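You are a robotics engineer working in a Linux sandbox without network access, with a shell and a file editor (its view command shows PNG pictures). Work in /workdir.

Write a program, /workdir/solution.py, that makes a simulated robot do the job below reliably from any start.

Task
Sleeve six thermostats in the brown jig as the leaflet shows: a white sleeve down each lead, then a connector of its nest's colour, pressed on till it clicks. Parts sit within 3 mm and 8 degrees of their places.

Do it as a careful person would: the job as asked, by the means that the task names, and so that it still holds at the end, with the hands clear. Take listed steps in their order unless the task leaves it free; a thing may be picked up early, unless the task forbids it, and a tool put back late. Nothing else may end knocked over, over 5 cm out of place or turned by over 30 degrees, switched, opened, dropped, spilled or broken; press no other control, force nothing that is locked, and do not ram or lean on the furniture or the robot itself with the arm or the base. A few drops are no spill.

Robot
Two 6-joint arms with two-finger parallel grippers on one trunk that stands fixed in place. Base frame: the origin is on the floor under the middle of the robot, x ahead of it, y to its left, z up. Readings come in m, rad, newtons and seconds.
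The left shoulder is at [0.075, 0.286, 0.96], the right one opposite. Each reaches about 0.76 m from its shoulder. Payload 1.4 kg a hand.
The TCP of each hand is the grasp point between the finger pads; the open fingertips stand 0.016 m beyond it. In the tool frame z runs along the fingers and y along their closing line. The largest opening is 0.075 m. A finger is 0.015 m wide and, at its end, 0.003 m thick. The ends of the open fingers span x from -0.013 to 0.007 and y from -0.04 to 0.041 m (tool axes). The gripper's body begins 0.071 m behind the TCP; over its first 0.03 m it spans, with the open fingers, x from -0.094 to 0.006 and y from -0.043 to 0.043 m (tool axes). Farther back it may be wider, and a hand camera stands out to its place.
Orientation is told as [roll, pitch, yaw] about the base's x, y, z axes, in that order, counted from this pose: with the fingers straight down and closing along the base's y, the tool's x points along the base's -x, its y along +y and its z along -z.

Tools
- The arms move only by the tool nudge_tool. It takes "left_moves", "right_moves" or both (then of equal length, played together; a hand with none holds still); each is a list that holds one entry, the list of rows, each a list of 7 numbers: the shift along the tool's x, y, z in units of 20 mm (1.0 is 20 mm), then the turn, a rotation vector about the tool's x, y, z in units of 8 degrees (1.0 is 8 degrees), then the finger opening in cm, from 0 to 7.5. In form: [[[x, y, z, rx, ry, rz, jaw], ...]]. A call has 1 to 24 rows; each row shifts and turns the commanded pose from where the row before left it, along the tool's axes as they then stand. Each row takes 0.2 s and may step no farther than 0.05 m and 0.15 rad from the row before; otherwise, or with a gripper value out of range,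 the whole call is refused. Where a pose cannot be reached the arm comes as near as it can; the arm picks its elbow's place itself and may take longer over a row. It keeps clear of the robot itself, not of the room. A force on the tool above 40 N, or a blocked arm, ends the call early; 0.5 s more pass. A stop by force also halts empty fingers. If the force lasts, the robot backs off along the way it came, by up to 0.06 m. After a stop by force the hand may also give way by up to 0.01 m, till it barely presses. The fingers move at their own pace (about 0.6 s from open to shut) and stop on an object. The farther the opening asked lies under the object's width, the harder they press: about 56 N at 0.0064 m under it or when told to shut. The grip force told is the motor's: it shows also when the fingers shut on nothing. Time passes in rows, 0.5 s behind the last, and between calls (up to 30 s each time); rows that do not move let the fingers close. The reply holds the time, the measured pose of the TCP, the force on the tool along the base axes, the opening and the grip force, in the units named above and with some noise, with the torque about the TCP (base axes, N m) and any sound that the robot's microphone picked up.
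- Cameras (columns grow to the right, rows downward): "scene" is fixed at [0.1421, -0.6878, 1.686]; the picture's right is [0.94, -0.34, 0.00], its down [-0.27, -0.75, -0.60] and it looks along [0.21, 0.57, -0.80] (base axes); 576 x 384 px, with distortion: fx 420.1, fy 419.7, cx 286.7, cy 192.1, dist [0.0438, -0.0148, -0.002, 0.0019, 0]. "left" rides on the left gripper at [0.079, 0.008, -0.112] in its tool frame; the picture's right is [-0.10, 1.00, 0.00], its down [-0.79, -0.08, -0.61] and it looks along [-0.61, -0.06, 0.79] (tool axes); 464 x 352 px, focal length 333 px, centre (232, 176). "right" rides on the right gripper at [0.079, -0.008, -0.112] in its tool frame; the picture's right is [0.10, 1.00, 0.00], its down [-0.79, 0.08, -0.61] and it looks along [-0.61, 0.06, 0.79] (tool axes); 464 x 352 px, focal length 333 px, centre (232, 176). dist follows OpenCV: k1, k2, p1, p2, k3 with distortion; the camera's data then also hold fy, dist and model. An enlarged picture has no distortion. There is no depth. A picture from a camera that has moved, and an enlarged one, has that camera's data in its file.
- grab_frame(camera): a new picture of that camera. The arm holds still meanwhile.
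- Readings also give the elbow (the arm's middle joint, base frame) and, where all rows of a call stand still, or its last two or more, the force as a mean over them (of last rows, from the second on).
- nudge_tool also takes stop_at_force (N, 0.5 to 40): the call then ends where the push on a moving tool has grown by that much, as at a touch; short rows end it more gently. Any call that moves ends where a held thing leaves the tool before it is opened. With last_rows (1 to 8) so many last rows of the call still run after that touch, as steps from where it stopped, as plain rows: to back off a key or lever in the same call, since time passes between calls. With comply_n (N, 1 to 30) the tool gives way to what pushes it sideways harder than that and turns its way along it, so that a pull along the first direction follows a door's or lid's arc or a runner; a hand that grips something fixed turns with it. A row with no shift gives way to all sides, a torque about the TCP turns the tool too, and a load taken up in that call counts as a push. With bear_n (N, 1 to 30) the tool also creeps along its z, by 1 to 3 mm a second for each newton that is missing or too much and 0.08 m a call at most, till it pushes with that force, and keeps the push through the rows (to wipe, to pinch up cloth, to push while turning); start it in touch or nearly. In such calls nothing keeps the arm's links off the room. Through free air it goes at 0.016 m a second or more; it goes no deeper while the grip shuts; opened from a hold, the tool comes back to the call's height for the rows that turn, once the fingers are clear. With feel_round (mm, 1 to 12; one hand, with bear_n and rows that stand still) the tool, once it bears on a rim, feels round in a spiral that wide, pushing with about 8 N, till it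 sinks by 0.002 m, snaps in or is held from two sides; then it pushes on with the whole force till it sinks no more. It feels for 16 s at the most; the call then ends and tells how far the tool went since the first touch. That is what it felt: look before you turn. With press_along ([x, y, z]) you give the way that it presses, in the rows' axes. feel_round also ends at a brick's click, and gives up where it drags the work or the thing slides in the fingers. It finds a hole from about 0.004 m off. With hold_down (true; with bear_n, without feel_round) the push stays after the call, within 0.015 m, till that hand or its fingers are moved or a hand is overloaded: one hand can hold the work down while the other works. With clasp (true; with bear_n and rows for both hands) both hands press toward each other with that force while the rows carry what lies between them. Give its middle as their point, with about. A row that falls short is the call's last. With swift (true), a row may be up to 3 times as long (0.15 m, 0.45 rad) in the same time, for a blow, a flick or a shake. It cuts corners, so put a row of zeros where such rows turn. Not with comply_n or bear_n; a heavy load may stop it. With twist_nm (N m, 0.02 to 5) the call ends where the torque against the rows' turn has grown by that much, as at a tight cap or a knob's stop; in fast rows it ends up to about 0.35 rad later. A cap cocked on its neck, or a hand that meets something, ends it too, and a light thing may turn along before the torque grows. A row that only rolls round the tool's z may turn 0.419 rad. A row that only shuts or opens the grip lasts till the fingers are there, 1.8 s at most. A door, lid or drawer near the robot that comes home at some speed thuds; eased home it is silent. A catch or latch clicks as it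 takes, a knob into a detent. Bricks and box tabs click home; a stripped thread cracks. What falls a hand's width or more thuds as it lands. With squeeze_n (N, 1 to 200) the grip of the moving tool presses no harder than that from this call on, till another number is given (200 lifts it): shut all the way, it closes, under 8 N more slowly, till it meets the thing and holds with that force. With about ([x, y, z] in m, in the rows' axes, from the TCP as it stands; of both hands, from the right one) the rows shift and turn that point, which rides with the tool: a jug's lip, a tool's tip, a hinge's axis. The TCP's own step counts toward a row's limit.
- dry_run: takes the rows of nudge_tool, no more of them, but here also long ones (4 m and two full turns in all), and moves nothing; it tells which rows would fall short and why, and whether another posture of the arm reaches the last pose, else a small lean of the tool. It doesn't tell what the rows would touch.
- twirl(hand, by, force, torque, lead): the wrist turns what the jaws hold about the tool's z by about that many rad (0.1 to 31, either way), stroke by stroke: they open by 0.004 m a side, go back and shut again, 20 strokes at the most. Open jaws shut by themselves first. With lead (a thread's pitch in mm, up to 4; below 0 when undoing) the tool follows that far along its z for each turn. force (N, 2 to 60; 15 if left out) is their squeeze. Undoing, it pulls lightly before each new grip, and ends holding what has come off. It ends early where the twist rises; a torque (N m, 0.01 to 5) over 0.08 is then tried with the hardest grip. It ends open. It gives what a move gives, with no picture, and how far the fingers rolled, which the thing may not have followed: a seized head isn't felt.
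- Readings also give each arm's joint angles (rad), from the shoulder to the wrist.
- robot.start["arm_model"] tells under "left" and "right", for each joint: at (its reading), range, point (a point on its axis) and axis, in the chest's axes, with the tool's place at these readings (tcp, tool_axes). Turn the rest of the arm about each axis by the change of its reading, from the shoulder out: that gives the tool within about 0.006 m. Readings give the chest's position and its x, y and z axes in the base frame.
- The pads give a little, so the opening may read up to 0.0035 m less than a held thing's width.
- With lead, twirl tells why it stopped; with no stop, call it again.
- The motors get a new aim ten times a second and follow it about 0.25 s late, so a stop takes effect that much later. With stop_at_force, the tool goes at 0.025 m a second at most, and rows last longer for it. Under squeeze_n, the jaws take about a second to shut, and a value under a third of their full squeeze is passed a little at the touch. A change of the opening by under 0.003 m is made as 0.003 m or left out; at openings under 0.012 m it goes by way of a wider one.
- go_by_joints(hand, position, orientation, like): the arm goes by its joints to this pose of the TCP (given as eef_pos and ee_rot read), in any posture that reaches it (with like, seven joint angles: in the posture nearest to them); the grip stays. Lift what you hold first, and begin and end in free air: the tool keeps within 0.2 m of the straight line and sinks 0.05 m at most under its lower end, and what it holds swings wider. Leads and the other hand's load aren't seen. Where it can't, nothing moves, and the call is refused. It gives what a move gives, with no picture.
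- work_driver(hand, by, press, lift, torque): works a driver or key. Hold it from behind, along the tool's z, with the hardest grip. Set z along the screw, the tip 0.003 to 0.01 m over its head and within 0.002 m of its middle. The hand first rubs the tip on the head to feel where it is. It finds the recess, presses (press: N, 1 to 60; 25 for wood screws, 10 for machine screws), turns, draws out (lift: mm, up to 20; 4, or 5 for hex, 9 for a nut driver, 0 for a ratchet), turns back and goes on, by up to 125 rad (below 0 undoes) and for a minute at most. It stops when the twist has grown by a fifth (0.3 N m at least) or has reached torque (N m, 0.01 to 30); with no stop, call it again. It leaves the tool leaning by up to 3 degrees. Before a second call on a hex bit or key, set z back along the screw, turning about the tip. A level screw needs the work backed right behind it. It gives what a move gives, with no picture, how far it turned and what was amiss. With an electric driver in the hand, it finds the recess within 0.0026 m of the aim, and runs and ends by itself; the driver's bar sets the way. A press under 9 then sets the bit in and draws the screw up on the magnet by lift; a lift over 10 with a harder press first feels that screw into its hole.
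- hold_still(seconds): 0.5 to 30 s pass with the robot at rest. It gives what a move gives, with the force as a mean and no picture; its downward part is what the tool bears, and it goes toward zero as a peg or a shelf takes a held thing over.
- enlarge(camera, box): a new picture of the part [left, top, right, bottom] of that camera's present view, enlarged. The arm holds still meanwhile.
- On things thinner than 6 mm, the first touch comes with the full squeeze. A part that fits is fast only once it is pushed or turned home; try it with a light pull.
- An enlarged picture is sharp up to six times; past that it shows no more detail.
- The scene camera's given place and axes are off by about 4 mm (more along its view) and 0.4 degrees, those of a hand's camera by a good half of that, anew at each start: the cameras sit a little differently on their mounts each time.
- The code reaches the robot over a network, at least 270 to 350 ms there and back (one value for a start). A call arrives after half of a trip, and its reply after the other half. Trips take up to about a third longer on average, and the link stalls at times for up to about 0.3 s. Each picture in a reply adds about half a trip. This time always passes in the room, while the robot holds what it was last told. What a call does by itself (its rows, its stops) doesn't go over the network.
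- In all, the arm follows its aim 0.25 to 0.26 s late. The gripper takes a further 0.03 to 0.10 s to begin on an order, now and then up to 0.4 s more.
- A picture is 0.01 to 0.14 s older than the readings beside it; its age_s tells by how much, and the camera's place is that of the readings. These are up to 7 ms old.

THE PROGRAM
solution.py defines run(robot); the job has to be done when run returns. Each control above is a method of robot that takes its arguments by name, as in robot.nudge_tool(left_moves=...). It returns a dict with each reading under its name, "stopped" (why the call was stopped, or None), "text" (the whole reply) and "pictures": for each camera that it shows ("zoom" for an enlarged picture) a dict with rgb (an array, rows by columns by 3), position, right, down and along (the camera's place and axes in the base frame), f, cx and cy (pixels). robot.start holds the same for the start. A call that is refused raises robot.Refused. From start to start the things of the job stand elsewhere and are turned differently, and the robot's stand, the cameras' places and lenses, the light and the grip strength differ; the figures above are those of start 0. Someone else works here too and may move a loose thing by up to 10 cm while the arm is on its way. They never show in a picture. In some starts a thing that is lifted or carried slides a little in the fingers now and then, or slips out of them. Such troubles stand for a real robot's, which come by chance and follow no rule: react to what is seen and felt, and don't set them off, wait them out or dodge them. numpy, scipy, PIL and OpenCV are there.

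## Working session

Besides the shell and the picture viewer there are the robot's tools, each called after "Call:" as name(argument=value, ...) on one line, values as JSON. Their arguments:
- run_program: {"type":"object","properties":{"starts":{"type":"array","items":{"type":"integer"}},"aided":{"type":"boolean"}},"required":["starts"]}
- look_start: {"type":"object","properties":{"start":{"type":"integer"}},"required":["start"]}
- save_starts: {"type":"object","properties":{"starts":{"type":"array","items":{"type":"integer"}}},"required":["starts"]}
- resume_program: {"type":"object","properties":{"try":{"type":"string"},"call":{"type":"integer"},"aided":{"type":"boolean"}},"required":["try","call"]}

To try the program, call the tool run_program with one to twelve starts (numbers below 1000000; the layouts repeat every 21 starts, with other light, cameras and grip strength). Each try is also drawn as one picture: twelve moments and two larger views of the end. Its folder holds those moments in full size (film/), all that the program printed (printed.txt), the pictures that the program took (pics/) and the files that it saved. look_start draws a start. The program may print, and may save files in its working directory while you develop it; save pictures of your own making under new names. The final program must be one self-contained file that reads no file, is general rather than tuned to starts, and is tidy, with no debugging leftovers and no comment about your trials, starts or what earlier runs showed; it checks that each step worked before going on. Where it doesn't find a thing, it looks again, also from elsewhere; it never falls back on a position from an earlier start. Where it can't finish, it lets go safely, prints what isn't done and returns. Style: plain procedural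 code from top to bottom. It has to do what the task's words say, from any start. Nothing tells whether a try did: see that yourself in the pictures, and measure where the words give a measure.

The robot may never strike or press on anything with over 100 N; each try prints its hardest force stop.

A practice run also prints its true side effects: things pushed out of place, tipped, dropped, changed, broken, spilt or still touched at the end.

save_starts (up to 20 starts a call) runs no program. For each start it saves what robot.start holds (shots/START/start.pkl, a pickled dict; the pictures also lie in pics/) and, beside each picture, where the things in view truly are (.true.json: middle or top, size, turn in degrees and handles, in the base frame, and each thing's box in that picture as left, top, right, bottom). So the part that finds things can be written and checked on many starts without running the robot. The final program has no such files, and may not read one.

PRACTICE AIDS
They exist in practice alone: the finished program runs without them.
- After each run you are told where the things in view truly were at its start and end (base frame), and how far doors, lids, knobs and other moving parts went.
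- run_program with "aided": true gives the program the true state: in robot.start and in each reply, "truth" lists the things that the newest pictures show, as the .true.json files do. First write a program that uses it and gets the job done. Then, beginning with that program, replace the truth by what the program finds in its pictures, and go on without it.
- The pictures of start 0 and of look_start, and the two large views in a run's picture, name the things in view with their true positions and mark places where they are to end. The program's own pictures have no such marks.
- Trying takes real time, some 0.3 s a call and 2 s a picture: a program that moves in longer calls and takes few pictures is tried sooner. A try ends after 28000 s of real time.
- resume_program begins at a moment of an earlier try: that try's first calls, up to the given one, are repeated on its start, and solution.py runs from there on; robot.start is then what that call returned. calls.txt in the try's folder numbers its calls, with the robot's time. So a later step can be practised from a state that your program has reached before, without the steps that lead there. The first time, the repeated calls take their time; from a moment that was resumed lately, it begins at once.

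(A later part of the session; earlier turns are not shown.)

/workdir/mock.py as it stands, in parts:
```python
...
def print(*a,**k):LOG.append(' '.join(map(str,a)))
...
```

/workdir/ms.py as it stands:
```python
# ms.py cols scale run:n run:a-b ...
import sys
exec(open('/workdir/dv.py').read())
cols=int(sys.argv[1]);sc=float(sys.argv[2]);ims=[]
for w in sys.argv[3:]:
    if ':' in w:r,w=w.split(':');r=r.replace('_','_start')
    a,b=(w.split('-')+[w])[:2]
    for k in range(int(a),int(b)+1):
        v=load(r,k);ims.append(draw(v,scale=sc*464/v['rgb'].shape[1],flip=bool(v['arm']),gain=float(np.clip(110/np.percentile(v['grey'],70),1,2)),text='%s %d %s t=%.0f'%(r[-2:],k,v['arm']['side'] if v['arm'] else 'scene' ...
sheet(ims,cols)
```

Call:
resume_program(try="040_start2027", call=449, aided=true)

```text
start 2027: the program ran to its end; ended at 4592 s after 2538 calls; force stops 4, the hardest at 421 N; side effects: none; picture: runs/042_start2027/film.png
truly, at the start (base frame, m): stiff-lead thermostat middle [0.397, -0.465, 0.787], turned 124.0 degrees; short sleeve middle [0.229, -0.53, 0.777], turned -135.0 degrees; stiff-lead thermostat middle [0.497, -0.154, 0.787], turned -165.0 degrees; short sleeve middle [0.199, -0.56, 0.777], turned -135.0 degrees; stiff-lead thermostat middle [0.417, -0.057, 0.787], turned 78.0 degrees; short sleeve middle [0.17, -0.59, 0.777], turned -135.0 degrees; stiff-lead thermostat middle [0.368, -0.085, 0.787], turned -158.0 degrees; short sleeve middle [0.26, -0.561, 0.777], turned -135.0 degrees; stiff-lead thermostat middle [0.307, -0.177, 0.787], turned 161.0 degrees; short sleeve middle [0.231, -0.591, 0.777], turned -135.0 degrees; stiff-lead thermostat middle [0.41, -0.147, 0.787], turned -100.0 degrees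; short sleeve middle [0.201, -0.621, 0.777], turned -135.0 degrees; red connector middle [0.356, -0.574, 0.745], turned 93.0 degrees; blue connector middle [0.359, -0.226, 0.745], turned 129.0 degrees; yellow connector middle [0.226, -0.351, 0.745], turned 57.0 degrees; blue connector middle [0.382, -0.515, 0.745], turned -89.0 degrees
truly, at the end (base frame, m): stiff-lead thermostat middle [0.258, -0.428, 0.796], turned -137.0 degrees; short sleeve middle [0.394, -0.292, 0.791], turned -176.0 degrees; stiff-lead thermostat middle [0.326, -0.36, 0.796], turned -136.0 degrees; short sleeve middle [0.198, -0.559, 0.777], turned 45.0 degrees; stiff-lead thermostat middle [0.292, -0.394, 0.796], turned -135.0 degrees; short sleeve middle [0.17, -0.59, 0.777], turned -135.0 degrees; stiff-lead thermostat middle [0.36, -0.326, 0.796], turned -136.0 degrees; short sleeve middle [0.26, -0.562, 0.777], turned -119.0 degrees; stiff-lead thermostat middle [0.428, -0.258, 0.796], turned -136.0 degrees; short sleeve middle [0.231, -0.591, 0.777], turned -135.0 degrees; stiff-lead thermostat middle [0.394, -0.292, 0.796], turned -135.0 degrees; short sleeve middle [0.201, -0.621, 0.777], turned -135.0 degrees; red connector middle [0.356, -0.574, 0.745], turned 93.0 degrees; yellow connector middle [0.226, -0.351, 0.745], turned 57.0 degrees; blue connector middle [0.382, -0.515, 0.745], turned -89.0 degrees; red connector middle [0.029, -0.528, 0.745], turned 100.0 degrees
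266 0 True 23.5 [ 1.9 -0.1 -0.7]  the force on the tool passed its limit at 55 N (the reading
885 0.38 True 4.3 [-2.5  1.3 -0.1]  the force on the tool passed its limit at 229 N (the readin
949 0.33 True 4.3 [ 0.4 -0.3  0.8]  the force on the tool passed its limit at 40 N (the reading
1261 0.33 True 28.1 [-1.2 -0.8  0.8]  the force on the tool passed its limit at 421 N (the readin
gone at 1268
0.38 [('3.5F', 119), ('3.8', 1), ('3.8F', 21), ('4.1', 3), ('4.1F', 17), ('4.3', 209), ('4.3F', 5), ('4.6', 26), ('4.9', 20), ('5.1', 1), ('5.4', 1)]
0.33 [('28.1', 1), ('3.0', 1), ('3.5', 1), ('3.5F', 139), ('3.8', 1), ('3.8F', 13), ('4.1', 1), ('4.3', 229), ('4.6', 27), ('4.9', 9), ('5.1', 1)]
0 [('0.0F', 3), ('23.5', 1), ('3.2F', 1), ('3.5F', 319), ('3.8F', 66), ('4.1F', 21), ('4.3F', 12)]
```

```bash
cd /workdir && cat > solution.py <<'E'
import numpy as np,collections,os
from scipy.spatial.transform import Rotation
def run(robot):
    rng=np.random.default_rng(int.from_bytes(os.urandom(4),'big'));prev=np.zeros(3)
    R=Rotation.from_euler('xyz',robot.start['right_ee_rot']).as_matrix()@np.diag([-1.,1,-1]);up=R.T@np.array([0,0,1.])
    conds=[('low',0,0,200),('high',17,0,200),('lowslow',0,0,4),('highslow',17,0,4)]
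    out={};n=collections.Counter();empty=0
    for k in range(900):
        name,h,target,sq=conds[k//3%4];rows=[]
        for c in range(4):
            d=np.clip(rng.normal(size=3),-2,2)*[1.5,0.8,1]+h*up
            rows+=[[0]*6+[1.2],[*map(float,(d-prev)/20),0,0,0,1.2],[0]*6+[1.2],[0]*6+[target],[0]*6+[target]];prev=d
        r=robot.nudge_tool(right_moves=[rows],squeeze_n=sq)
        o=r['right_opening']*1000
        if r['stopped']:
            row=int(r['stopped'].split('row ')[1].split()[0]);n[name]+=(row+1)//5
            if 'left the tool' not in r['stopped']:print(k,name,'%.1f'%o,r['stopped'][8:90])
            else:n['left']+=1
            if k==0 or True:
                robot.nudge_tool(right_moves=[[[0]*6+[1.2]]])
                back=R.T@(np.array(robot.start['right_eef_pos'])-np.array(r['right_eef_pos']))*1000
                robot.nudge_tool(right_moves=[[[*map(float,back/20),0,0,0,1.2]]]);prev=np.zeros(3)
        else:
            n[name]+=4
            out.setdefault(name,collections.Counter())['%.1f%s'%(o,'F' if r['right_gripper_force']>30 else '')]+=1
            empty=empty+1 if o<1 else 0
            if empty>4:print('gone at',k);break
    print(dict(n))
    for t in out:print(t,sorted(out[t].items()))
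E
```

```text
(no output)
```

Call:
resume_program(try="040_start2027", call=449, aided=true)

```text
start 2027: the program crashed; ended at 3721 s after 404 calls; force stops 5, the hardest at 357 N; side effects: none; picture: runs/043_start2027/film.png
truly, at the start (base frame, m): stiff-lead thermostat middle [0.397, -0.465, 0.787], turned 124.0 degrees; short sleeve middle [0.229, -0.53, 0.777], turned -135.0 degrees; stiff-lead thermostat middle [0.497, -0.154, 0.787], turned -165.0 degrees; short sleeve middle [0.199, -0.56, 0.777], turned -135.0 degrees; stiff-lead thermostat middle [0.417, -0.057, 0.787], turned 78.0 degrees; short sleeve middle [0.17, -0.59, 0.777], turned -135.0 degrees; stiff-lead thermostat middle [0.368, -0.085, 0.787], turned -158.0 degrees; short sleeve middle [0.26, -0.561, 0.777], turned -135.0 degrees; stiff-lead thermostat middle [0.307, -0.177, 0.787], turned 161.0 degrees; short sleeve middle [0.231, -0.591, 0.777], turned -135.0 degrees; stiff-lead thermostat middle [0.41, -0.147, 0.787], turned -100.0 degrees; short sleeve middle [0.201, -0.621, 0.777], turned -135.0 degrees; red connector middle [0.356, -0.574, 0.745], turned 93.0 degrees; blue connector middle [0.359, -0.226, 0.745], turned 129.0 degrees; yellow connector middle [0.226, -0.351, 0.745], turned 57.0 degrees; blue connector middle [0.382, -0.515, 0.745], turned -89.0 degrees
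truly, at the end (base frame, m): stiff-lead thermostat middle [0.258, -0.428, 0.796], turned -137.0 degrees; short sleeve middle [0.394, -0.292, 0.791], turned -176.0 degrees; stiff-lead thermostat middle [0.326, -0.36, 0.796], turned -136.0 degrees; short sleeve middle [0.199, -0.564, 0.777], turned -130.0 degrees; stiff-lead thermostat middle [0.292, -0.394, 0.796], turned -135.0 degrees; short sleeve middle [0.17, -0.59, 0.777], turned -135.0 degrees; stiff-lead thermostat middle [0.36, -0.326, 0.796], turned -136.0 degrees; short sleeve middle [0.26, -0.562, 0.777], turned -119.0 degrees; stiff-lead thermostat middle [0.428, -0.258, 0.796], turned -136.0 degrees; short sleeve middle [0.23, -0.591, 0.777], turned 31.0 degrees; stiff-lead thermostat middle [0.394, -0.292, 0.796], turned -135.0 degrees; short sleeve middle [0.201, -0.621, 0.777], turned -135.0 degrees; red connector middle [0.356, -0.574, 0.745], turned 93.0 degrees; yellow connector middle [0.226, -0.351, 0.745], turned 57.0 degrees; blue connector middle [0.382, -0.515, 0.745], turned -89.0 degrees; red connector middle [0.029, -0.528, 0.745], turned 100.0 degrees
14 low 6.5 in row 9 (right hand): the force on the tool passed its limit at 87 N (the reading
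144 low 4.6 in row 14 (right hand): the force on the tool passed its limit at 40 N (the readin
162 lowslow 6.7 in row 4 (right hand): the force on the tool passed its limit at 357 N (the readin
343 lowslow 4.6 in row 4 (right hand): the force on the tool passed its limit at 40 N (the reading
393 highslow 52.9 in row 4 (right hand): the force on the tool passed its limit at 77 N (the reading
Traceback (most recent call last):
  File "solution.py", line 22, in run
    robot.nudge_tool(right_moves=[[[*map(float,back/20),0,0,0,1.2]]]);prev=np.zeros(3)
    ~~~~~~~~~~~~~~~~^^^^^^^^^^^^^^^^^^^^^^^^^^^^^^^^^^^^^^^^^^^^^^^^^
Refused: row 1 steps farther than a row can; nothing moved
```

```bash
cd /workdir && cat > solution.py <<'E'
import numpy as np,collections,os
from scipy.spatial.transform import Rotation
def run(robot):
    rng=np.random.default_rng(int.from_bytes(os.urandom(4),'big'));prev=np.zeros(3)
    R0=Rotation.from_euler('xyz',robot.start['right_ee_rot']).as_matrix()@np.diag([-1.,1,-1]);up=R0.T@np.array([0,0,1.])
    conds=[('low',0,0,200),('high',17,0,200)]
    out={};n=collections.Counter();empty=0
    for k in range(1100):
        name,h,target,sq=conds[k//5%2];rows=[]
        for c in range(4):
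            d=np.clip(rng.normal(size=3),-2,2)*[1.5,0.8,1]+h*up
            rows+=[[0]*6+[1.2],[*map(float,(d-prev)/20),0,0,0,1.2],[0]*6+[1.2],[0]*6+[target],[0]*6+[target]];prev=d
        r=robot.nudge_tool(right_moves=[rows],squeeze_n=sq)
        o=r['right_opening']*1000
        if r['stopped']:
            row=int(r['stopped'].split('row ')[1].split()[0]);n[name]+=(row+1)//5
            if 'left the tool' not in r['stopped']:print(k,name,'%.1f'%o,r['stopped'][11:17],r['stopped'][70:82])
            else:n['left']+=1
            robot.nudge_tool(right_moves=[[[0]*6+[2.0]]])
            R=Rotation.from_euler('xyz',r['right_ee_rot']).as_matrix()@np.diag([-1.,1,-1])
            back=R.T@(np.array(robot.start['right_eef_pos'])-np.array(r['right_eef_pos']))*1000
            spin=Rotation.from_matrix(R.T@R0).as_rotvec(degrees=True)
            robot.nudge_tool(right_moves=[[[*map(float,back/80),0,0,0,2.0]]*4+[[0,0,0,*map(float,spin/32),2.0]]*4]);prev=np.zeros(3)
        else:
            n[name]+=4
            out.setdefault(name,collections.Counter())['%.1f'%o]+=1
            empty=empty+1 if o<1 else 0
            if empty>6:print('gone at',k);break
    print(dict(n))
    for t in out:print(t,sorted(out[t].items()))
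E
```

```text
(no output)
```

Call:
resume_program(try="040_start2027", call=449, aided=true)

```text
start 2027: the program ran to its end; ended at 3281 s after 373 calls; force stops 11, the hardest at 304 N; side effects: none; picture: runs/044_start2027/film.png
truly, at the start (base frame, m): stiff-lead thermostat middle [0.397, -0.465, 0.787], turned 124.0 degrees; short sleeve middle [0.229, -0.53, 0.777], turned -135.0 degrees; stiff-lead thermostat middle [0.497, -0.154, 0.787], turned -165.0 degrees; short sleeve middle [0.199, -0.56, 0.777], turned -135.0 degrees; stiff-lead thermostat middle [0.417, -0.057, 0.787], turned 78.0 degrees; short sleeve middle [0.17, -0.59, 0.777], turned -135.0 degrees; stiff-lead thermostat middle [0.368, -0.085, 0.787], turned -158.0 degrees; short sleeve middle [0.26, -0.561, 0.777], turned -135.0 degrees; stiff-lead thermostat middle [0.307, -0.177, 0.787], turned 161.0 degrees; short sleeve middle [0.231, -0.591, 0.777], turned -135.0 degrees; stiff-lead thermostat middle [0.41, -0.147, 0.787], turned -100.0 degrees; short sleeve middle [0.201, -0.621, 0.777], turned -135.0 degrees; red connector middle [0.356, -0.574, 0.745], turned 93.0 degrees; blue connector middle [0.359, -0.226, 0.745], turned 129.0 degrees; yellow connector middle [0.226, -0.351, 0.745], turned 57.0 degrees; blue connector middle [0.382, -0.515, 0.745], turned -89.0 degrees
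truly, at the end (base frame, m): stiff-lead thermostat middle [0.258, -0.428, 0.796], turned -137.0 degrees; short sleeve middle [0.394, -0.292, 0.791], turned -176.0 degrees; stiff-lead thermostat middle [0.326, -0.36, 0.796], turned -136.0 degrees; short sleeve middle [0.205, -0.573, 0.777], turned 15.0 degrees; stiff-lead thermostat middle [0.292, -0.394, 0.796], turned -135.0 degrees; short sleeve middle [0.17, -0.59, 0.777], turned -135.0 degrees; stiff-lead thermostat middle [0.36, -0.326, 0.796], turned -136.0 degrees; short sleeve middle [0.26, -0.562, 0.777], turned -119.0 degrees; stiff-lead thermostat middle [0.428, -0.258, 0.796], turned -136.0 degrees; short sleeve middle [0.23, -0.591, 0.777], turned 152.0 degrees; stiff-lead thermostat middle [0.394, -0.292, 0.796], turned -135.0 degrees; short sleeve middle [0.201, -0.621, 0.777], turned -159.0 degrees; red connector middle [0.356, -0.574, 0.745], turned 93.0 degrees; yellow connector middle [0.226, -0.351, 0.745], turned 57.0 degrees; blue connector middle [0.382, -0.515, 0.745], turned -89.0 degrees; red connector middle [0.029, -0.528, 0.745], turned 100.0 degrees
4 low 7.6 row 9  at 246 N (th
27 high 6.5 row 19  at 40 N (th
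172 low 4.6 row 9  at 40 N (the
180 low 48.1 row 14  at 304 N (t
205 high 5.7 row 14  at 40 N (th
243 low 4.3 row 19  at 40 N (th
251 low 5.9 row 4  at 40 N (the
293 low 5.7 row 19  at 40 N (th
322 low 4.3 row 4  at 40 N (the
350 low 11.9 row 13  at 40 N (th
gone at 352
{'low': 699, 'high': 699}
low [('0.0', 2), ('3.5', 113), ('3.8', 42), ('4.1', 6), ('4.3', 7)]
high [('0.0', 5), ('3.5', 132), ('3.8', 27), ('4.1', 5), ('4.3', 4)]
```

```bash
cd /workdir && cp solution_dev040.py solution.py && grep -h "TAKE sleeve" runs/03[5-9]_*/log.txt runs/040_*/log.txt | awk '{print $9, $(NF-1)}' | sort | uniq -c; cat runs/040_start2031/log.txt | cut -c1-150 | head -8; python3 ms.py 2 1.7 040_2031:3-4; grep -n "def dot_colours" -A22 src/50_bench.py
```

```text
      1 -0.0 52.]
      1 -0.0 ]
      2 -15.0 30.36]
      1 -15.0 32.76]
      1 -15.0 36.64]
      5 -15.0 55.36]
      1 -15.0 58.71]
      1 -2.38 54.]
      2 -22.5 31.97]
      1 -22.5 51.28]
      4 -22.5 56.97]
      1 -22.5 59.22]
      1 -22.5 63.22]
      1 -30.0 48.09]
      1 -30.0 54.86]
      1 -30.0 63.98]
      1 -30.0 ]
      1 -7.5 28.74]
      1 -7.5 38.16]
      1 -7.5 38.21]
      1 -7.5 59.06]
     25 -7.5 ]
      1 0.0 ]
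      1 14.49 46.]
      1 15.0 36.64]
      1 15.0 39.35]
      2 17.5 38.]
      1 22.5 28.03]
      1 22.5 35.03]
    215 25.0 38.]
      1 25.0 46.]
      3 25.0 54.]
     21 32.5 38.]
      1 37.5 44.09]
      1 38.95 54.]
     16 40.0 38.]
      1 45.0 28.33]
      1 46.79 54.]
      1 47.2 54.]
      8 47.5 38.]
      1 54.35 54.]
      1 55.0 38.]
      1 7.5 43.23]
      1 7.5 47.11]
      1 7.5 ]
   5.2 mount right [-2.81  0.15  3.93] [-0.02  0.26  0.02 -0.27]
  15.4 mount left [-1.75 -0.28  2.29] [ 0.03  0.32 -0.03 -0.31]
  20.5 jig [ 339.5  -338.39 5500.05] 0.91 [0.99 0.9  1.   0.93 0.   1.  ]
  28.1 jig [ 339.49 -338.41 5499.98] 0.91 [0.99 0.89 1.   0.93 0.   1.  ]
  38.0 jig [ 339.5  -338.39 5500.01] 0.91 [0.99 0.89 1.   0.93 0.   1.  ]
  45.6 jig [ 339.49 -338.4  5500.1 ] 0.9 [0.99 0.89 1.   0.93 0.   1.  ]
  45.6 TROUBLE: the jig was not found
A step failed: the jig was not found
68:def dot_colours(view):
69-    spots = project(view, placed(world["jig"], DOTS[:, None] + edge_ring((0, 0, 0), 5 * MM, 12)[:, 0]))
70-    return np.array([sample(view[name] * view["free"], spots).mean(1) for name in COLOURS]).T
71-
72-
73-def find_holder(view):
74-    """Place and heading of the holder, found by its six white sleeves, or None."""
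75-    size = 2 * int(8 * MM * pixels_per_metre(view, world["jig"][0])) + 3
76-    pale = cv2.GaussianBlur(view["rgb"].min(2), (0, 0), 0.8)
77-    ridge = cv2.dilate(ramp(cv2.morphologyEx(pale, cv2.MORPH_TOPHAT, np.ones((size, size), np.uint8)), 25, 80),
78-                       np.ones((3, 3), np.uint8))
79-    xs, ys = np.arange(-0.2, 0.25, 0.002), np.arange(-0.55, 0.55, 0.002)
80-    feet = placed(world["jig"], grid(xs, ys, HOLDER_TOP - JIG_TOP))
81-    standing = np.mean([sample(ridge, project(view, feet + h * UP)) for h in np.arange(4, 50, 5) * MM], 0)
82-    standing -= 0.5 * np.mean([sample(ridge, project(view, feet + h * UP)) for h in np.array([-12, -7, 57, 62]) * MM], 0)
83-    match = np.mean([ndimage.shift(standing, -offset[:2] / 0.002, order=1) for offset in HOLDER_SLEEVES], 0)
84-    if match.max() < 0.45:
85-        return None
86-    return np.r_[feet[np.unravel_index(match.argmax(), match.shape)][:2], heading(world["jig"][1][:, 0])]
87-
88-
89-def leaflet_edges(inset):
90-    """The rim of the leaflet, in a level frame amid its lower edge."""
```

View /workdir/pics/a.png

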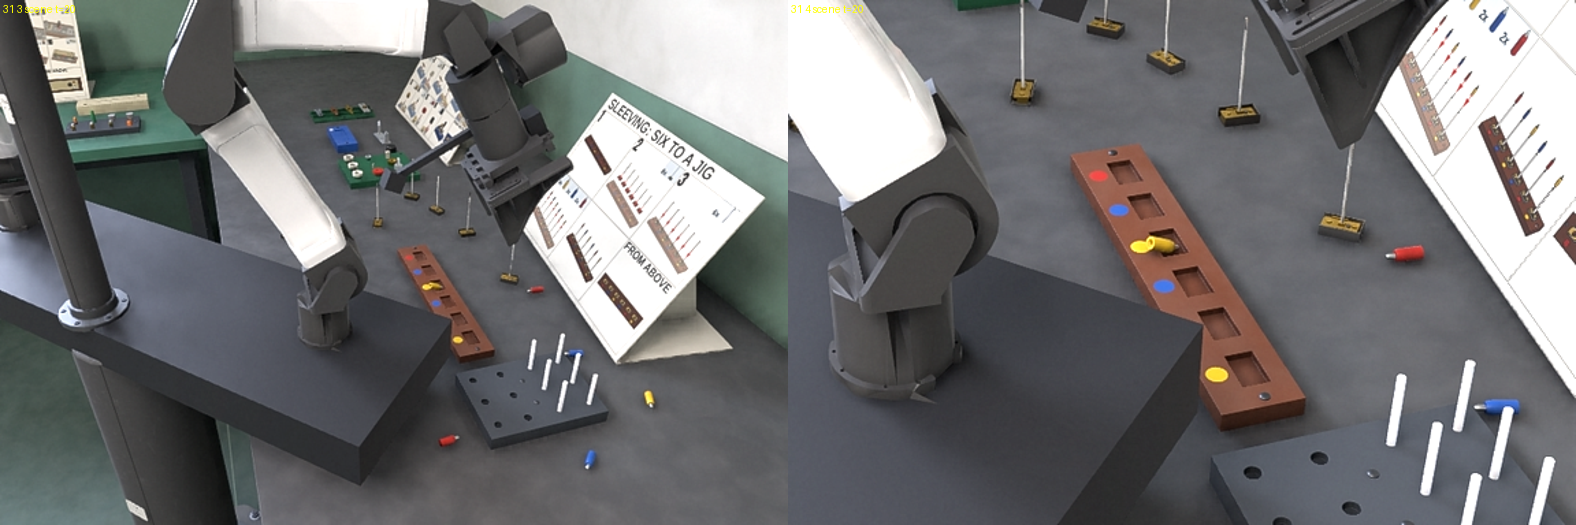

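```bash
cd /workdir && grep -n '"colours"' src/*.py | cut -c1-170; sed -n 1,67p src/50_bench.py; sed -n 128,169p src/50_bench.py
```

```text
src/50_bench.py:32:    for middle, colour in zip(DOTS, world.get("colours", [None] * 6)):
src/60_parts.py:74:    for middle, name in zip(DOTS, world["colours"]):
src/80_start.py:66:    jig, world["colours"] = world["jig"], colours
src/90_job.py:11:            and (kind != "connector" or colour in (None, world["colours"][nest]))]
src/90_job.py:17:            and (part["kind"] != "connector" or world["colours"][nest] == part["colour"])] or list(range(6))
src/90_job.py:26:    wanted = [world["colours"][nest] * (kind == "connector") for nest in range(6) if not in_nest(nest, kind)]


# ---------------------------------------------------------------- the jig, the holder and the leaflet

# The jig's frame lies in its top, amid the nests; y runs along the row, the coloured dots lie at -x.
DOTS = np.array([(-21 * MM, y, 0) for y in NEST_Y])
JIG_EDGES = np.vstack([edge_box((-32 * MM, 24 * MM), (-156 * MM, 156 * MM), 0, (8, 50))]
                      + [edge_box((-9.6 * MM, 9.6 * MM), (y - 15.6 * MM, y + 15.6 * MM), 0, (5, 7)) for y in NEST_Y]
                      + [edge_ring(middle, 7 * MM, 16) for middle in DOTS])
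HOLDER_EDGES = np.vstack([edge_box((-84 * MM, 84 * MM), (-62 * MM, 62 * MM), 0, (24, 18))]
                         + [edge_ring(middle, 5.3 * MM, 12) for middle in HOLDER_HOLES])
LEAFLET_SIZE, LEAFLET_LEAN = (0.421, 0.304), 29.5 * DEG


def grid(xs, ys, z=0.0):
    return np.stack(np.broadcast_arrays(np.asarray(xs)[:, None], np.asarray(ys)[None], z), -1)


def level_frame(x, height):
    return np.array([x[0], x[1], height]), yawed(x[2])


def jig_score(view, pixels_of):
    """How well the picture shows the jig where pixels_of puts the points of the jig's frame."""
    def mean(name, points):
        return sample(view[name] * view["free"], pixels_of(points.reshape(-1, 3))).mean(-1)

    ys = np.linspace(-150, 150, 26) * MM
    score = mean("brown", grid(np.array([-8, 12, 20]) * MM, ys))
    score = score - mean("brown", grid(np.array([-44, 36]) * MM, ys))
    score = score - 0.3 * mean("brown", grid(np.array([-20, 0, 20]) * MM, np.array([-172, 172]) * MM))
    for middle, colour in zip(DOTS, world.get("colours", [None] * 6)):
        spot = middle + grid(np.array([-3, 3]) * MM, np.array([-3, 3]) * MM)
        score = score + (mean(colour, spot) if colour else sum(mean(name, spot) for name in COLOURS)) / 4
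    return score


def find_jig(view):
    """Place and heading of the jig, sought all over the bench in front of the robot, or None."""
    xs, ys = np.arange(0.1, 0.9, 0.004), np.arange(-0.8, 0.8, 0.004)
    brown = sample(view["brown"] * view["free"], project(view, grid(xs, ys, JIG_TOP)))
    square = grid(np.arange(-50, 51) * 0.004, np.arange(-50, 51) * 0.004)
    guesses = []
    for angle in np.arange(0, 180, 3) * DEG:
        across, along = np.abs(square @ yawed(angle))[..., :2].transpose(2, 0, 1)
        inside = (across < 0.028) & (along < 0.156)
        around = (across < 0.05) & (along < 0.19) & ~inside
        match = cv2.filter2D(brown, -1, (inside / inside.sum() - around / around.sum()).astype(np.float32),
                             borderType=cv2.BORDER_CONSTANT)
        i, j = np.unravel_index(match.argmax(), match.shape)
        guesses.append((match[i, j], xs[i], ys[j], angle))
    quality, x, y, angle = max(guesses)
    if quality < 0.25:
        return None
    near = np.array([(*(np.array([x, y, 0]) + yawed(a) @ [u, v, 0])[:2], a) for a in angle + np.array([-2, 0, 2, 178, 180, 182]) * DEG
                     for u in np.arange(-12, 13, 3) * MM for v in np.arange(-72, 73, 3) * MM])
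    origins = np.c_[near[:, :2], np.full(len(near), JIG_TOP)]
    score = jig_score(view, lambda points: project(view, origins[:, None] + points @ yawed(near[:, 2]).transpose(0, 2, 1)))
    return near[score.argmax()] if score.max() > 0.9 else None


def fit_level(view, edges, x, height, reaches):
    x, _, miss = fit_edges(view, lambda y: project(view, placed(level_frame(y, height), edges)), x,
                           (0.01, 0.01, 0.05), reaches)
    return x, np.mean(miss < 1.2)


    edges = placed(world["jig"], JIG_EDGES)
    edges = edges[in_picture(view, project(moved_camera(view, x), edges[:, 0]), -20)]
    if len(edges) < 40:
        return False
    scale = view["f"] / 333
    x, information, miss = fit_edges(view, lambda y: project(moved_camera(view, y), edges), x, np.r_[[0.01] * 3, [doubt] * 3],
                                     (8 * scale, 5 * scale, 3 * scale, 2 + scale / 2, 2))
    hits = np.sum(miss < 0.8 + 0.2 * scale)
    view["fit"] = (hits, np.sum(~np.isnan(miss)), x) #dbg
    if hits < 40 or hits < 0.5 * np.sum(~np.isnan(miss)):
        return False
    view["pose"], view["located"] = moved_camera(view, x)["pose"], True
    learn_errors(view["arm"], view["reading"], tool_of(view["arm"], view["pose"], view["arm"]["shift"]), information)
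    return True


def calibrate_camera(arm):
    """Find how the camera sits on its mount, from the open fingertips against the light wall."""
    view = look(arm, tool_pose(arm)[0], 1.7)
    tool = true_pose(arm, view["reading"])
    tips = placed(tool, [(6 * MM, s * (arm["opening"] / 2 + 1.2 * MM), 15.7 * MM) for s in (-1, 1)])
    grey = cv2.GaussianBlur(view["grey"], (0, 0), 0.7)
    seen = []
    for u, v in project(view, tips).astype(int):
        left, top = max(u - 36, 0), max(v - 40, 0)
        patch = cv2.resize(grey[top:v + 50, left:u + 36], None, fx=4, fy=4, interpolation=cv2.INTER_CUBIC)
        wall, finger = np.median(patch[:40]), np.percentile(patch, 5)
        labels = ndimage.label(patch < (wall + finger) / 2)[0]
        rows, columns = np.nonzero(labels == np.bincount(labels[-1], minlength=2)[1:].argmax() + 1)
        if wall < 1.6 * finger + 15 or len(rows) < 2000 or rows.min() < 8:
            return False
        end = rows < rows.min() + 10
        seen.append((np.array([columns[end].mean(), rows.min() - 0.5]) - 1.5) / 4 + (left, top))
    shift = np.zeros(3)
    for _ in range(3):
        miss, slopes = jacobian(lambda x: (project(view, tips - tool[1] @ x) - seen).ravel(), shift)
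        shift -= np.linalg.lstsq(slopes, miss, rcond=None)[0]
    log("mount", arm["side"], shift / MM, miss) #dbg
    if norm(shift) > 9 * MM or norm(miss) > 4:
        return False
    arm["shift"] = arm["shift"] + shift
    return True
```

```bash
cd /workdir && cat src/62_survey.py
```

```text
# ---------------------------------------------------------------- finding the parts

# The job lies within this part of the jig's frame; to the left of NEIGHBOUR another job's things begin.
WORK_AREA = np.array([(-0.325, -0.53), (0.39, 0.5)])
NEIGHBOUR = 0.43
# The axes of a connector or a sleeve that lies along x, and of a thermostat that does.
LYING = turn([0, 90 * DEG, 0])
FALLEN = LYING @ yawed(90 * DEG)


def loose(*kinds):
    return [part for part in world["parts"] if part["kind"] in kinds and not part.get("held") and "nest" not in part]


def forget(part):
    world["parts"] = [other for other in world["parts"] if other is not part]
    world["forgotten"].append(part)


def take_in(part):
    """Add a part to the known ones. If it was known at this place before, what went wrong with it then is kept."""
    for old in world["forgotten"]:
        if old["kind"] == part["kind"] and norm(middle_of(old) - middle_of(part)) < 15 * MM and stands(old) == stands(part):
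            part.update({key: old[key] for key in ("fails", "hitches", "tried", "sights") if key in old})
    world["parts"].append(part)


def in_work_area(point):
    inside = local(world["jig"], point)[..., :2]
    return np.all((inside > WORK_AREA[0]) & (inside < WORK_AREA[1]), -1)


def behind_something(eye, point):
    """Whether the line of sight to a point passes through the leaflet or the robot's stand."""
    line = point + np.linspace(0.01, 1, 150)[:, None] * (eye - point)
    return any(box_gap(line, *box).min() < 3 * MM for box in world["screens"])


def resting_place(view, pixel, height):
    """Where a thing is that shows at this pixel and is so high over what it lies on."""
    for level in (HOLDER_TOP, JIG_TOP):
        point = on_level(view, pixel, level + height)
        if support_under(point) == level:
            return point
    return on_level(view, pixel, TABLE + height)


def resting_parts(view, pixel, colour):
    """All the ways in which a part of this colour may rest so that its middle shows at the pixel."""
    yaws = yawed(np.arange(0, 360, 15) * DEG)
    ways = [("connector", CONNECTOR_RADIUS, axes) for axes in yaws[:12] @ LYING] + [("connector", 10 * MM, np.eye(3))]
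    if colour == "yellow":
        ways += [("thermostat", 7 * MM, axes) for axes in yaws[:12]]
    return [dict(kind=kind, colour=colour, frame=(resting_place(view, pixel, height) - axes @ MIDDLES[kind], axes))
            for kind, height, axes in ways]


def lead_shows(view, part):
    low, high = (placed(part["frame"], height * UP) for height in (14 * MM, 80 * MM))
    return find_rod(view, low, high, LEAD_RADIUS, 3 * MM, 3 * MM)[2]


def explain(view, pixel, colour, extent):
    """The parts that make up a patch of colour of about this extent, roughly."""
    guesses = resting_parts(view, pixel, colour)
    patch = cut_patch(view, guesses[0], extent + 8 * MM, 1500)
    if patch is None or patch["level"] < 0.2:
        return []
    weights, found = patch["weights"].copy(), []
    stamps = [paint(patch, guess["kind"], guess["frame"]).astype(np.float32) for guess in guesses]
    anchor = np.clip(project(patch, middle_of(guesses[0])).round(), 0, np.array(weights.shape[::-1]) - 1).astype(int)
    while len(found) < 3 and np.sum(patch["image"] * weights > 0.5) > (90 if found else 30) * (patch["scale"] * MM) ** 2:
        evidence, options = ((2 * patch["image"] - 1) * weights).astype(np.float32), {}
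        for guess, stamp in zip(guesses, stamps):
            gain = cv2.filter2D(evidence, -1, stamp, anchor=tuple(anchor.tolist()), borderType=cv2.BORDER_CONSTANT)
            if guess["kind"] == "connector" and stands(guess):
                gain -= 0.1 * stamp.sum()
            if gain.max() > options.get(guess["kind"], dict(gain=-np.inf))["gain"]:
                shift = np.array(np.unravel_index(gain.argmax(), gain.shape)[::-1]) - anchor
                height = middle_of(guess)[2] - support_under(middle_of(guess))
                middle = resting_place(patch, project(patch, middle_of(guess)) + shift, height)
                frame = (guess["frame"][0] + middle - middle_of(guess), guess["frame"][1])
                options[guess["kind"]] = dict(guess, frame=frame, gain=gain.max(), match=gain.max() / stamp.sum())
        part = options["connector"]
        if colour == "yellow":
            # Brass is a much duller yellow than the connectors' plastic; a thermostat is also larger and has a lead.
            tone = np.percentile(patch["strength"][patch["image"] * weights > 0.25], 90)
            size = np.clip(options["thermostat"]["gain"] / max(part["gain"], 1), 0.5, 1.5)
            lead = lead_shows(view, options["thermostat"])
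            if tone - 0.5 * size - 0.15 * (lead > 0.75) < 0.26:
                part = dict(options["thermostat"], lead=lead)
        if part["match"] < 0.3:
            break
        found.append(part)
        cover = paint(patch, part["kind"], part["frame"])
        weights *= cv2.dilate(cover, np.ones((3, 3), np.uint8), iterations=int(1.5 * MM * patch["scale"]) + 1) < 0.3
    return [part for part in found if local(world["jig"], middle_of(part))[1] < NEIGHBOUR or part.get("lead", 0) > 0.6]


def off_settled_parts(view, colour):
    """Weights that leave out the parts of this colour that are fitted, and the brass of fallen thermostats."""
    free = view["free"].copy()
    for part in world["parts"]:
        if part.get("colour") == colour and not part.get("held") and ("nest" in part or not shows_colour(part)):
            half = (7, 7, 15) if part["kind"] == "connector" else (18, 18, 12)
            blank_out(free, view, placed(part["frame"], MIDDLES[part["kind"]] + block(*((-x, x) for x in half))))
    return free


def parts_in(view, colours=COLOURS):
    """The loose thermostats and connectors that a picture shows."""
    found = []
    for colour in colours:
        free = off_settled_parts(view, colour)
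        mask = view[colour] * off_dots(dict(view, free=free), colour) > 0.5
        labels, count = ndimage.label(ndimage.binary_dilation(mask, iterations=2))
        for label in range(1, count + 1):
            pixels = np.argwhere((labels == label) & mask)[:, ::-1]
            point = resting_place(view, pixels.mean(0), 6 * MM)
            scale = pixels_per_metre(view, point)
            if (len(pixels) < 10 or not 40 < len(pixels) / (scale * MM) ** 2 < 900 or not in_work_area(point)
                    or not in_picture(view, pixels).all() or behind_something(view["pose"][0], point)
                    or unit(view["pose"][0] - point)[2] < 0.4):
                continue
            alone = dict(view, free=free * ((labels == label) | (labels == 0)) * np.maximum(off_steps(view, point), mask))
            found += explain(alone, pixels.mean(0), colour, norm(pixels - pixels.mean(0)).max() / scale)
    return found


def behind_an_arm(view, point):
    balls = np.vstack([balls_of(arm, tool_pose(arm), arm["opening"]) for arm in arms.values() if arm is not view["arm"]])
    return blocked(view["pose"][0], point, balls + [0, 0, 0, 0.02]).any()


def in_plain_view(view, part):
    middle = middle_of(part)
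    wide, near = (project(view, middle + grid([-size, 0, size], [-size, 0, size])) for size in (22 * MM, 8 * MM))
    free = off_dots(dict(view, free=off_settled_parts(view, part["colour"])), part["colour"])
    return (in_picture(view, wide).all() and sample(view["free"], wide).min() > 0.5 and sample(free, near).min() > 0.5
            and not hidden(view["pose"][0], middle, [part]).any() and not behind_an_arm(view, middle)
            and pixels_per_metre(view, middle) > 650 and unit(view["pose"][0] - middle)[2] > 0.5)


def looks_bare(view, part):
    """Whether there is neither the colour of a part where it should be, nor anything that glints."""
    spots = project(view, middle_of(part) + grid(*[np.linspace(-10, 10, 15) * MM] * 2))
    around = project(view, middle_of(part) + edge_ring((0, 0, 0), 25 * MM, 30)[:, 0])
    glint = sample(view["grey"], spots) > 1.5 * np.median(sample(view["grey"], around)) + 10
    return np.mean(glint | (sample(view[part["colour"]], spots) > 0.5)) < 0.06


def update_parts(view):
    """Bring what is known of the loose parts in line with a picture."""
    found = parts_in(view)
    known = [part for part in loose(*KINDS) if shows_colour(part)]
    pairs = [(norm(flat(middle_of(old) - middle_of(new))), i, j) for i, old in enumerate(known) for j, new in enumerate(found)
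             if old["colour"] == new["colour"]]
    olds, news = set(range(len(known))), set(range(len(found)))
    for distance, i, j in sorted(pairs):
        if i in olds and j in news and distance < 20 * MM:
            olds.remove(i)
            news.remove(j)
            old, detail = known[i], pixels_per_metre(view, middle_of(known[i]))
            if detail > old["detail"] or (distance > 8 * MM and view["arm"] and in_plain_view(view, old)):
                old.update(found[j], detail=detail, examined=None)
    for i in olds:
        if in_plain_view(view, known[i]) and looks_bare(view, known[i]):
            log("gone", known[i]["kind"], known[i]["colour"], middle_of(known[i]) * 1000) #dbg
            forget(known[i])
    for j in news:
        take_in(dict(found[j], detail=pixels_per_metre(view, middle_of(found[j]))))


def survey():
    """Look over the whole bench with the scene camera, piece by piece. Returns the pictures."""
    for arm in arms.values():
        park(arm)
    whole = camera_of(None)
    places = placed(world["jig"], grid(*(np.arange(low, high, 0.03) for low, high in WORK_AREA.T), TABLE - JIG_TOP)).reshape(-1, 3)
    pixels = project(whole, places)
    open_ = in_picture(whole, pixels, 8) & [not behind_something(whole["pose"][0], place) for place in places]
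    covers = np.all(abs(pixels[:, None] - pixels) < np.array(whole["rgb"].shape[1::-1]) / 6 - 12, -1)
    views = []
    while (covers & open_).sum(1).max() > 3:
        best = (covers & open_).sum(1).argmax()
        views.append(look(None, places[best], 3))
        update_parts(views[-1])
        open_ &= ~covers[best]
    return views


def best_eye(target, spare=(), unlike=(), elevation=70 * DEG):
    """The arm that gets a view of a place best."""
    return min(arms.values(), key=lambda arm: (view_for(arm, target, spare, unlike, elevation=elevation) or [99])[0]
               + 4 * norm(target - arm["base"]))


def go_and_look(arm, target, spare=(), unlike=(), margin=0.015, elevation=70 * DEG):
    """Bring a hand's camera over a place and take in what it shows. Returns the picture."""
    arm["jaw"] = max(arm["jaw"], 0.03)
    choice = view_for(arm, target, spare, unlike, margin, elevation)
    if choice is None:
        raise Trouble("the %s hand cannot look there" % arm["side"])
    travel(arm, *choice[1])
    view = look(arm)
    locate_camera(view, 2 * DEG if len(arm["sightings"]) > 1 else 4 * DEG if arm["sightings"] else 7 * DEG)
    if arm["sightings"]:
        update_parts(view)
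    return view


def reversed_frame(part):
    foot, axes = part["frame"]
    if part["kind"] == "thermostat":
        return foot, axes @ yawed(np.pi)
    return 2 * middle_of(part) - foot, axes @ turn([0, np.pi, 0])


def pin_shows(view, frame):
    """How much the place of a connector's pin stands out from what lies beside it (0 to 1)."""
    line = placed(frame, np.linspace(22, 24.5, 6)[:, None] * MM * UP)
    side = across_view(view, line[0], frame[1][:, 2])
    left, middle, right = (np.log(sample(view["rgb"], project(view, line[:, None] + np.array(offsets)[:, None] * MM * side)) + 15)
                           for offsets in ((-4, -3.5, -3), (-1, 0, 1), (3, 3.5, 4)))
    return ramp(np.minimum(norm(middle - left), norm(middle - right)).mean(), 0.1, 0.7)


def fit_either_way(views, part, ways, reach=3 * MM):
    """Fit a part both ways round. Returns the better frame, how well it fits, and by how much it is better."""
    fits = [fit_part(views, part, ways, reach)]
    fits.append(fit_part(views, dict(part, frame=reversed_frame(dict(part, frame=fits[0][0]))), ways, 2 * MM))
    scores = [quality + (part["kind"] == "connector") * 0.15 * np.mean([pin_shows(view, frame) for view in views])
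              for frame, quality in fits]
    log("  either", [view["n"] for view in views], part["kind"], np.array([f[1] for f in fits]), np.array(scores)) #dbg
    return *fits[int(scores[1] > scores[0])], abs(scores[1] - scores[0])


def doubt_part(part, complaint):
    """Give up on a look at a part; the second time in a row, give up on its being there."""
    part["unseen"] = part.get("unseen", 0) + 1
    if part["unseen"] > 1:
        forget(part)
    raise Trouble("a %s %s" % (part["kind"], complaint))


def sights_to_avoid(part):
    return part.get("sights", [])[-2:] if part.get("fails", 0) + part.get("hitches", 0) > 1 else []


def note_sight(part, view):
    part["sights"] = part.get("sights", []) + [unit(middle_of(part) - view["pose"][0])]


def close_up(arm, part, unlike):
    """An enlarged picture of a loose part from above, and the part as it roughly shows there."""
    note_sight(part, go_and_look(arm, middle_of(part), [part], unlike))
    if not any(part is other for other in world["parts"]):
        raise Trouble("a %s is no longer where it was" % part["kind"])
    view = look_closely(arm, middle_of(part), 0.1)
    found = [other for other in parts_in(view, [part["colour"]]) if norm(middle_of(other) - middle_of(part)) < 25 * MM]
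    if not found:
        doubt_part(part, "does not show where it should")
    return view, min(found, key=lambda other: norm(middle_of(other) - middle_of(part)))


def near_a_step(point):
    return any(box_gap(point, frame, low, np.add(high, 0.1 * UP)) < 15 * MM for frame, low, high in world["supports"])


def examine(arm, part):
    """Find exactly how a loose thermostat or connector lies."""
    view, rough = close_up(arm, part, sights_to_avoid(part))
    views, ways = [view], ON_LEVEL
    sights = [unit(middle_of(rough) - view["pose"][0])]
    if rough["kind"] == "connector" and not stands(rough) and near_a_step(middle_of(rough)):
        second, other = close_up(arm, part, sights)
        sights.append(unit(middle_of(other) - second["pose"][0]))
        squares = [np.eye(3) - np.outer(sight, sight) for sight in sights]
        middle = np.linalg.solve(sum(squares), squares[0] @ view["pose"][0] + squares[1] @ second["pose"][0])
        if support_under(middle) == JIG_TOP and middle[2] > TABLE + 9 * MM:
            views = [view, second]
            ways = freedom(5 * MM * np.eye(3), 0.2 * rough["frame"][1].T[:2])
        else:
            level = HOLDER_TOP if middle[2] > TABLE + 15 * MM else TABLE
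            middle = on_level(view, project(view, middle_of(rough)), level + CONNECTOR_RADIUS)
        rough["frame"] = (rough["frame"][0] + middle - middle_of(rough), rough["frame"][1])
    frame, quality, _ = fit_either_way([unhidden(one, part) for one in views], rough, ways)
    part.update(kind=rough["kind"], frame=frame, detail=pixels_per_metre(view, frame[0]))
    log("examined", part["kind"], part["colour"], middle_of(part) * 1000, heading(frame[1][:, 0 if stands(part) else 2]) / DEG, frame[1][2, 2], quality) #dbg
    if quality < 0.55:
        doubt_part(part, "could not be made out")
    part.update(unseen=0, examined=arm["side"])


def sleeve_in(hole):
    return dict(kind="sleeve", hole=hole, frame=(placed(world["holder"], hole - HOLE_DEPTH * UP), world["holder"][1]))


def recount_sleeves():
    """Look from three sides whether a sleeve has dropped back into one of the holder's empty holes."""
    middle = placed(world["holder"], HOLDER_SLEEVES.mean(0) + 20 * MM * UP)
    sights, shows = [], []
    for _ in range(3):
        arm = best_eye(middle, loose("sleeve"), sights, 55 * DEG)
        sights.append(unit(middle - go_and_look(arm, middle, loose("sleeve"), sights, elevation=55 * DEG)["pose"][0]))
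        view = look_closely(arm, middle, 0.2)
        shows.append([find_rod(view, *placed(world["holder"], hole + np.outer((5, 45), MM * UP)), SLEEVE_RADIUS, 4 * MM, 2 * MM)[2]
                      for hole in HOLDER_SLEEVES])
    log("recount", np.array(shows).ravel()) #dbg
    for hole, qualities in zip(HOLDER_SLEEVES, np.transpose(shows)):
        known = any(norm(middle_of(part) - middle_of(sleeve_in(hole))) < 15 * MM for part in loose("sleeve"))
        if not known and np.sum(qualities > 0.7) > 1 and qualities[qualities > 0].min() > 0.55:
            take_in(sleeve_in(hole))


def examine_holder(arm, sleeve):
    """Find the holder anew as this hand's camera has it, and with it the sleeves that stand in it."""
    holder = world["holder"]
    go_and_look(arm, holder[0], loose("sleeve"), sights_to_avoid(sleeve))
    view = look_closely(arm, holder[0], 0.24)
    note_sight(sleeve, view)
    x, share = fit_level(view, HOLDER_EDGES, np.r_[holder[0][:2], heading(holder[1][:, 0])], HOLDER_TOP, (16, 8, 4, 2, 2))
    log("holder", view["n"], (x[:2] - holder[0][:2]) / MM, share) #dbg
    if share > 0.4:
        holder = level_frame(x, HOLDER_TOP)
    for part in loose("sleeve"):
        if "hole" in part:
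            part["frame"] = (placed(holder, part["hole"] - HOLE_DEPTH * UP), holder[1])
    sleeve["examined"] = arm["side"]
```

```bash
cd /workdir && awk '$1+0<=420' runs/040_start2035/log.txt | grep -v "   lead\| end \|sleeved\|  over \|lower\|true up\|mount" | cut -c1-150 | head -40; grep "examined connector\|ASIDE\|TAKE conn" runs/036_start1006/log.txt | head -12 | cut -c1-150
```

```text
  32.1 jig [490.05  -6.01  -0.7 ] 0.99 [1.   0.95 1.   0.99 1.   1.  ]
  32.1 holder [  29.94 -253.93    6.  ] 0.94
  32.1 leaflet [ 189.83 -140.53  -14.  ] 8.53
  93.2 CHECKPOINT thermostat
 106.7   either [27, 29] connector [0.88 0.87] [0.89 1.02]
 106.7 examined connector yellow [ 475.24 -147.97  756.03] -107.08 0.01 0.87
 106.7 TAKE connector yellow right cost 0.43 pitch -0.0 grip [14.41 -0.01 15.66] 20.0
 116.5   either [30] connector [0.85 0.83] [1.   0.98]
 116.5   line up 30 [-3.14 -0.52 -0.69] 0.85
 128.3 shut connector 8.0
 130.9   held 31 [-2.47 -0.4  -0.66] 0.71
 130.9 ASIDE connector [ 309.94 -174.54  747.5 ]
 168.6   either [33] connector [0.9 0.9] [1.05 0.9 ]
 168.6 examined connector blue [490.28 -82.11 744.5 ] 91.02 0.0 0.9
 176.9   either [37] connector [0.98 0.95] [1.13 0.95]
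 176.9 examined connector red [ 555.24 -176.9   744.5 ] 143.29 0.0 0.98
 181.0   either [39] connector [0.98 0.95] [1.13 0.95]
 181.0 examined connector red [ 554.88 -176.77  744.5 ] 143.37 0.0 0.98
 181.0 TAKE connector red right cost 0.96 pitch 22.5 grip [-13.46  -0.    20.47] 20.0
 190.2   either [40] connector [0.94 0.88] [1.09 0.99]
 190.2   line up 40 [-0.74  4.39 -3.79] 0.94
 193.7   either [41] connector [0.91 0.85] [1.06 0.97]
 193.7   line up 41 [ 0.05  0.91 -0.63] 0.91
 209.8   touch [ 2.7  -1.87 -3.93]
 214.9 shut connector 8.0
 217.4   held 42 [-2.12 -3.6   0.75] 0.62
 217.4 ASIDE connector [265.  -67.2 747.5]
 254.2   either [44] connector [0.96 0.91] [1.11 0.91]
 254.2 examined connector blue [578.98  45.2  744.5 ] 116.5 0.0 0.96
 258.5   either [46] connector [0.96 0.91] [1.11 0.91]
 258.5 examined connector blue [578.94  45.17 744.5 ] 116.57 0.0 0.96
 258.5 TAKE connector blue left cost 1.42 pitch 30.0 grip [-13.36   0.    22.  ] 20.0
 267.7   either [47] connector [0.93 0.8 ] [1.08 0.88]
 267.7   line up 47 [ 2.33 -0.32  2.  ] 0.93
 269.8   either [48] connector [0.85 0.74] [1.   0.78]
 269.8   line up 48 [ 0.24 -0.15  0.41] 0.85
 279.3   touch [ 0.25 -0.6  -0.73]
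 283.0 shut connector 7.7
 285.5   held 49 [-0.27 -0.35  0.41] 0.75
 285.5 ASIDE connector [560.19 183.94 747.5 ]
  93.1 examined connector yellow [ 472.87 -136.83  759.44] -106.26 -0.04 0.92
  93.1 TAKE connector yellow right cost 0.3 pitch -7.5 grip [11.85  0.04 13.35] 20.0
 121.9 ASIDE connector [ 310.38 -163.98  747.5 ]
 156.6 examined connector blue [488.21 -71.08 753.86] 92.1 0.03 0.94
 156.6 TAKE connector blue right cost 1.72 pitch -0.0 grip [-16.46  -0.01  16.01] 20.0
 183.1 ASIDE connector [265.18 -74.06 747.5 ]
 209.6 examined connector red [ 555.17 -164.66  744.5 ] 143.63 0.0 0.98
 213.3 examined connector red [ 555.46 -164.81  744.5 ] 143.57 0.0 0.98
 213.3 TAKE connector red right cost 0.85 pitch 15.0 grip [-13.27   0.    18.86] 20.0
 238.4 ASIDE connector [ 380.28 -118.82  747.5 ]
 269.4 examined connector blue [578.77  56.18 744.5 ] 116.75 0.0 0.96
 273.0 examined connector blue [578.46  56.18 744.5 ] 116.72 0.0 0.97
```

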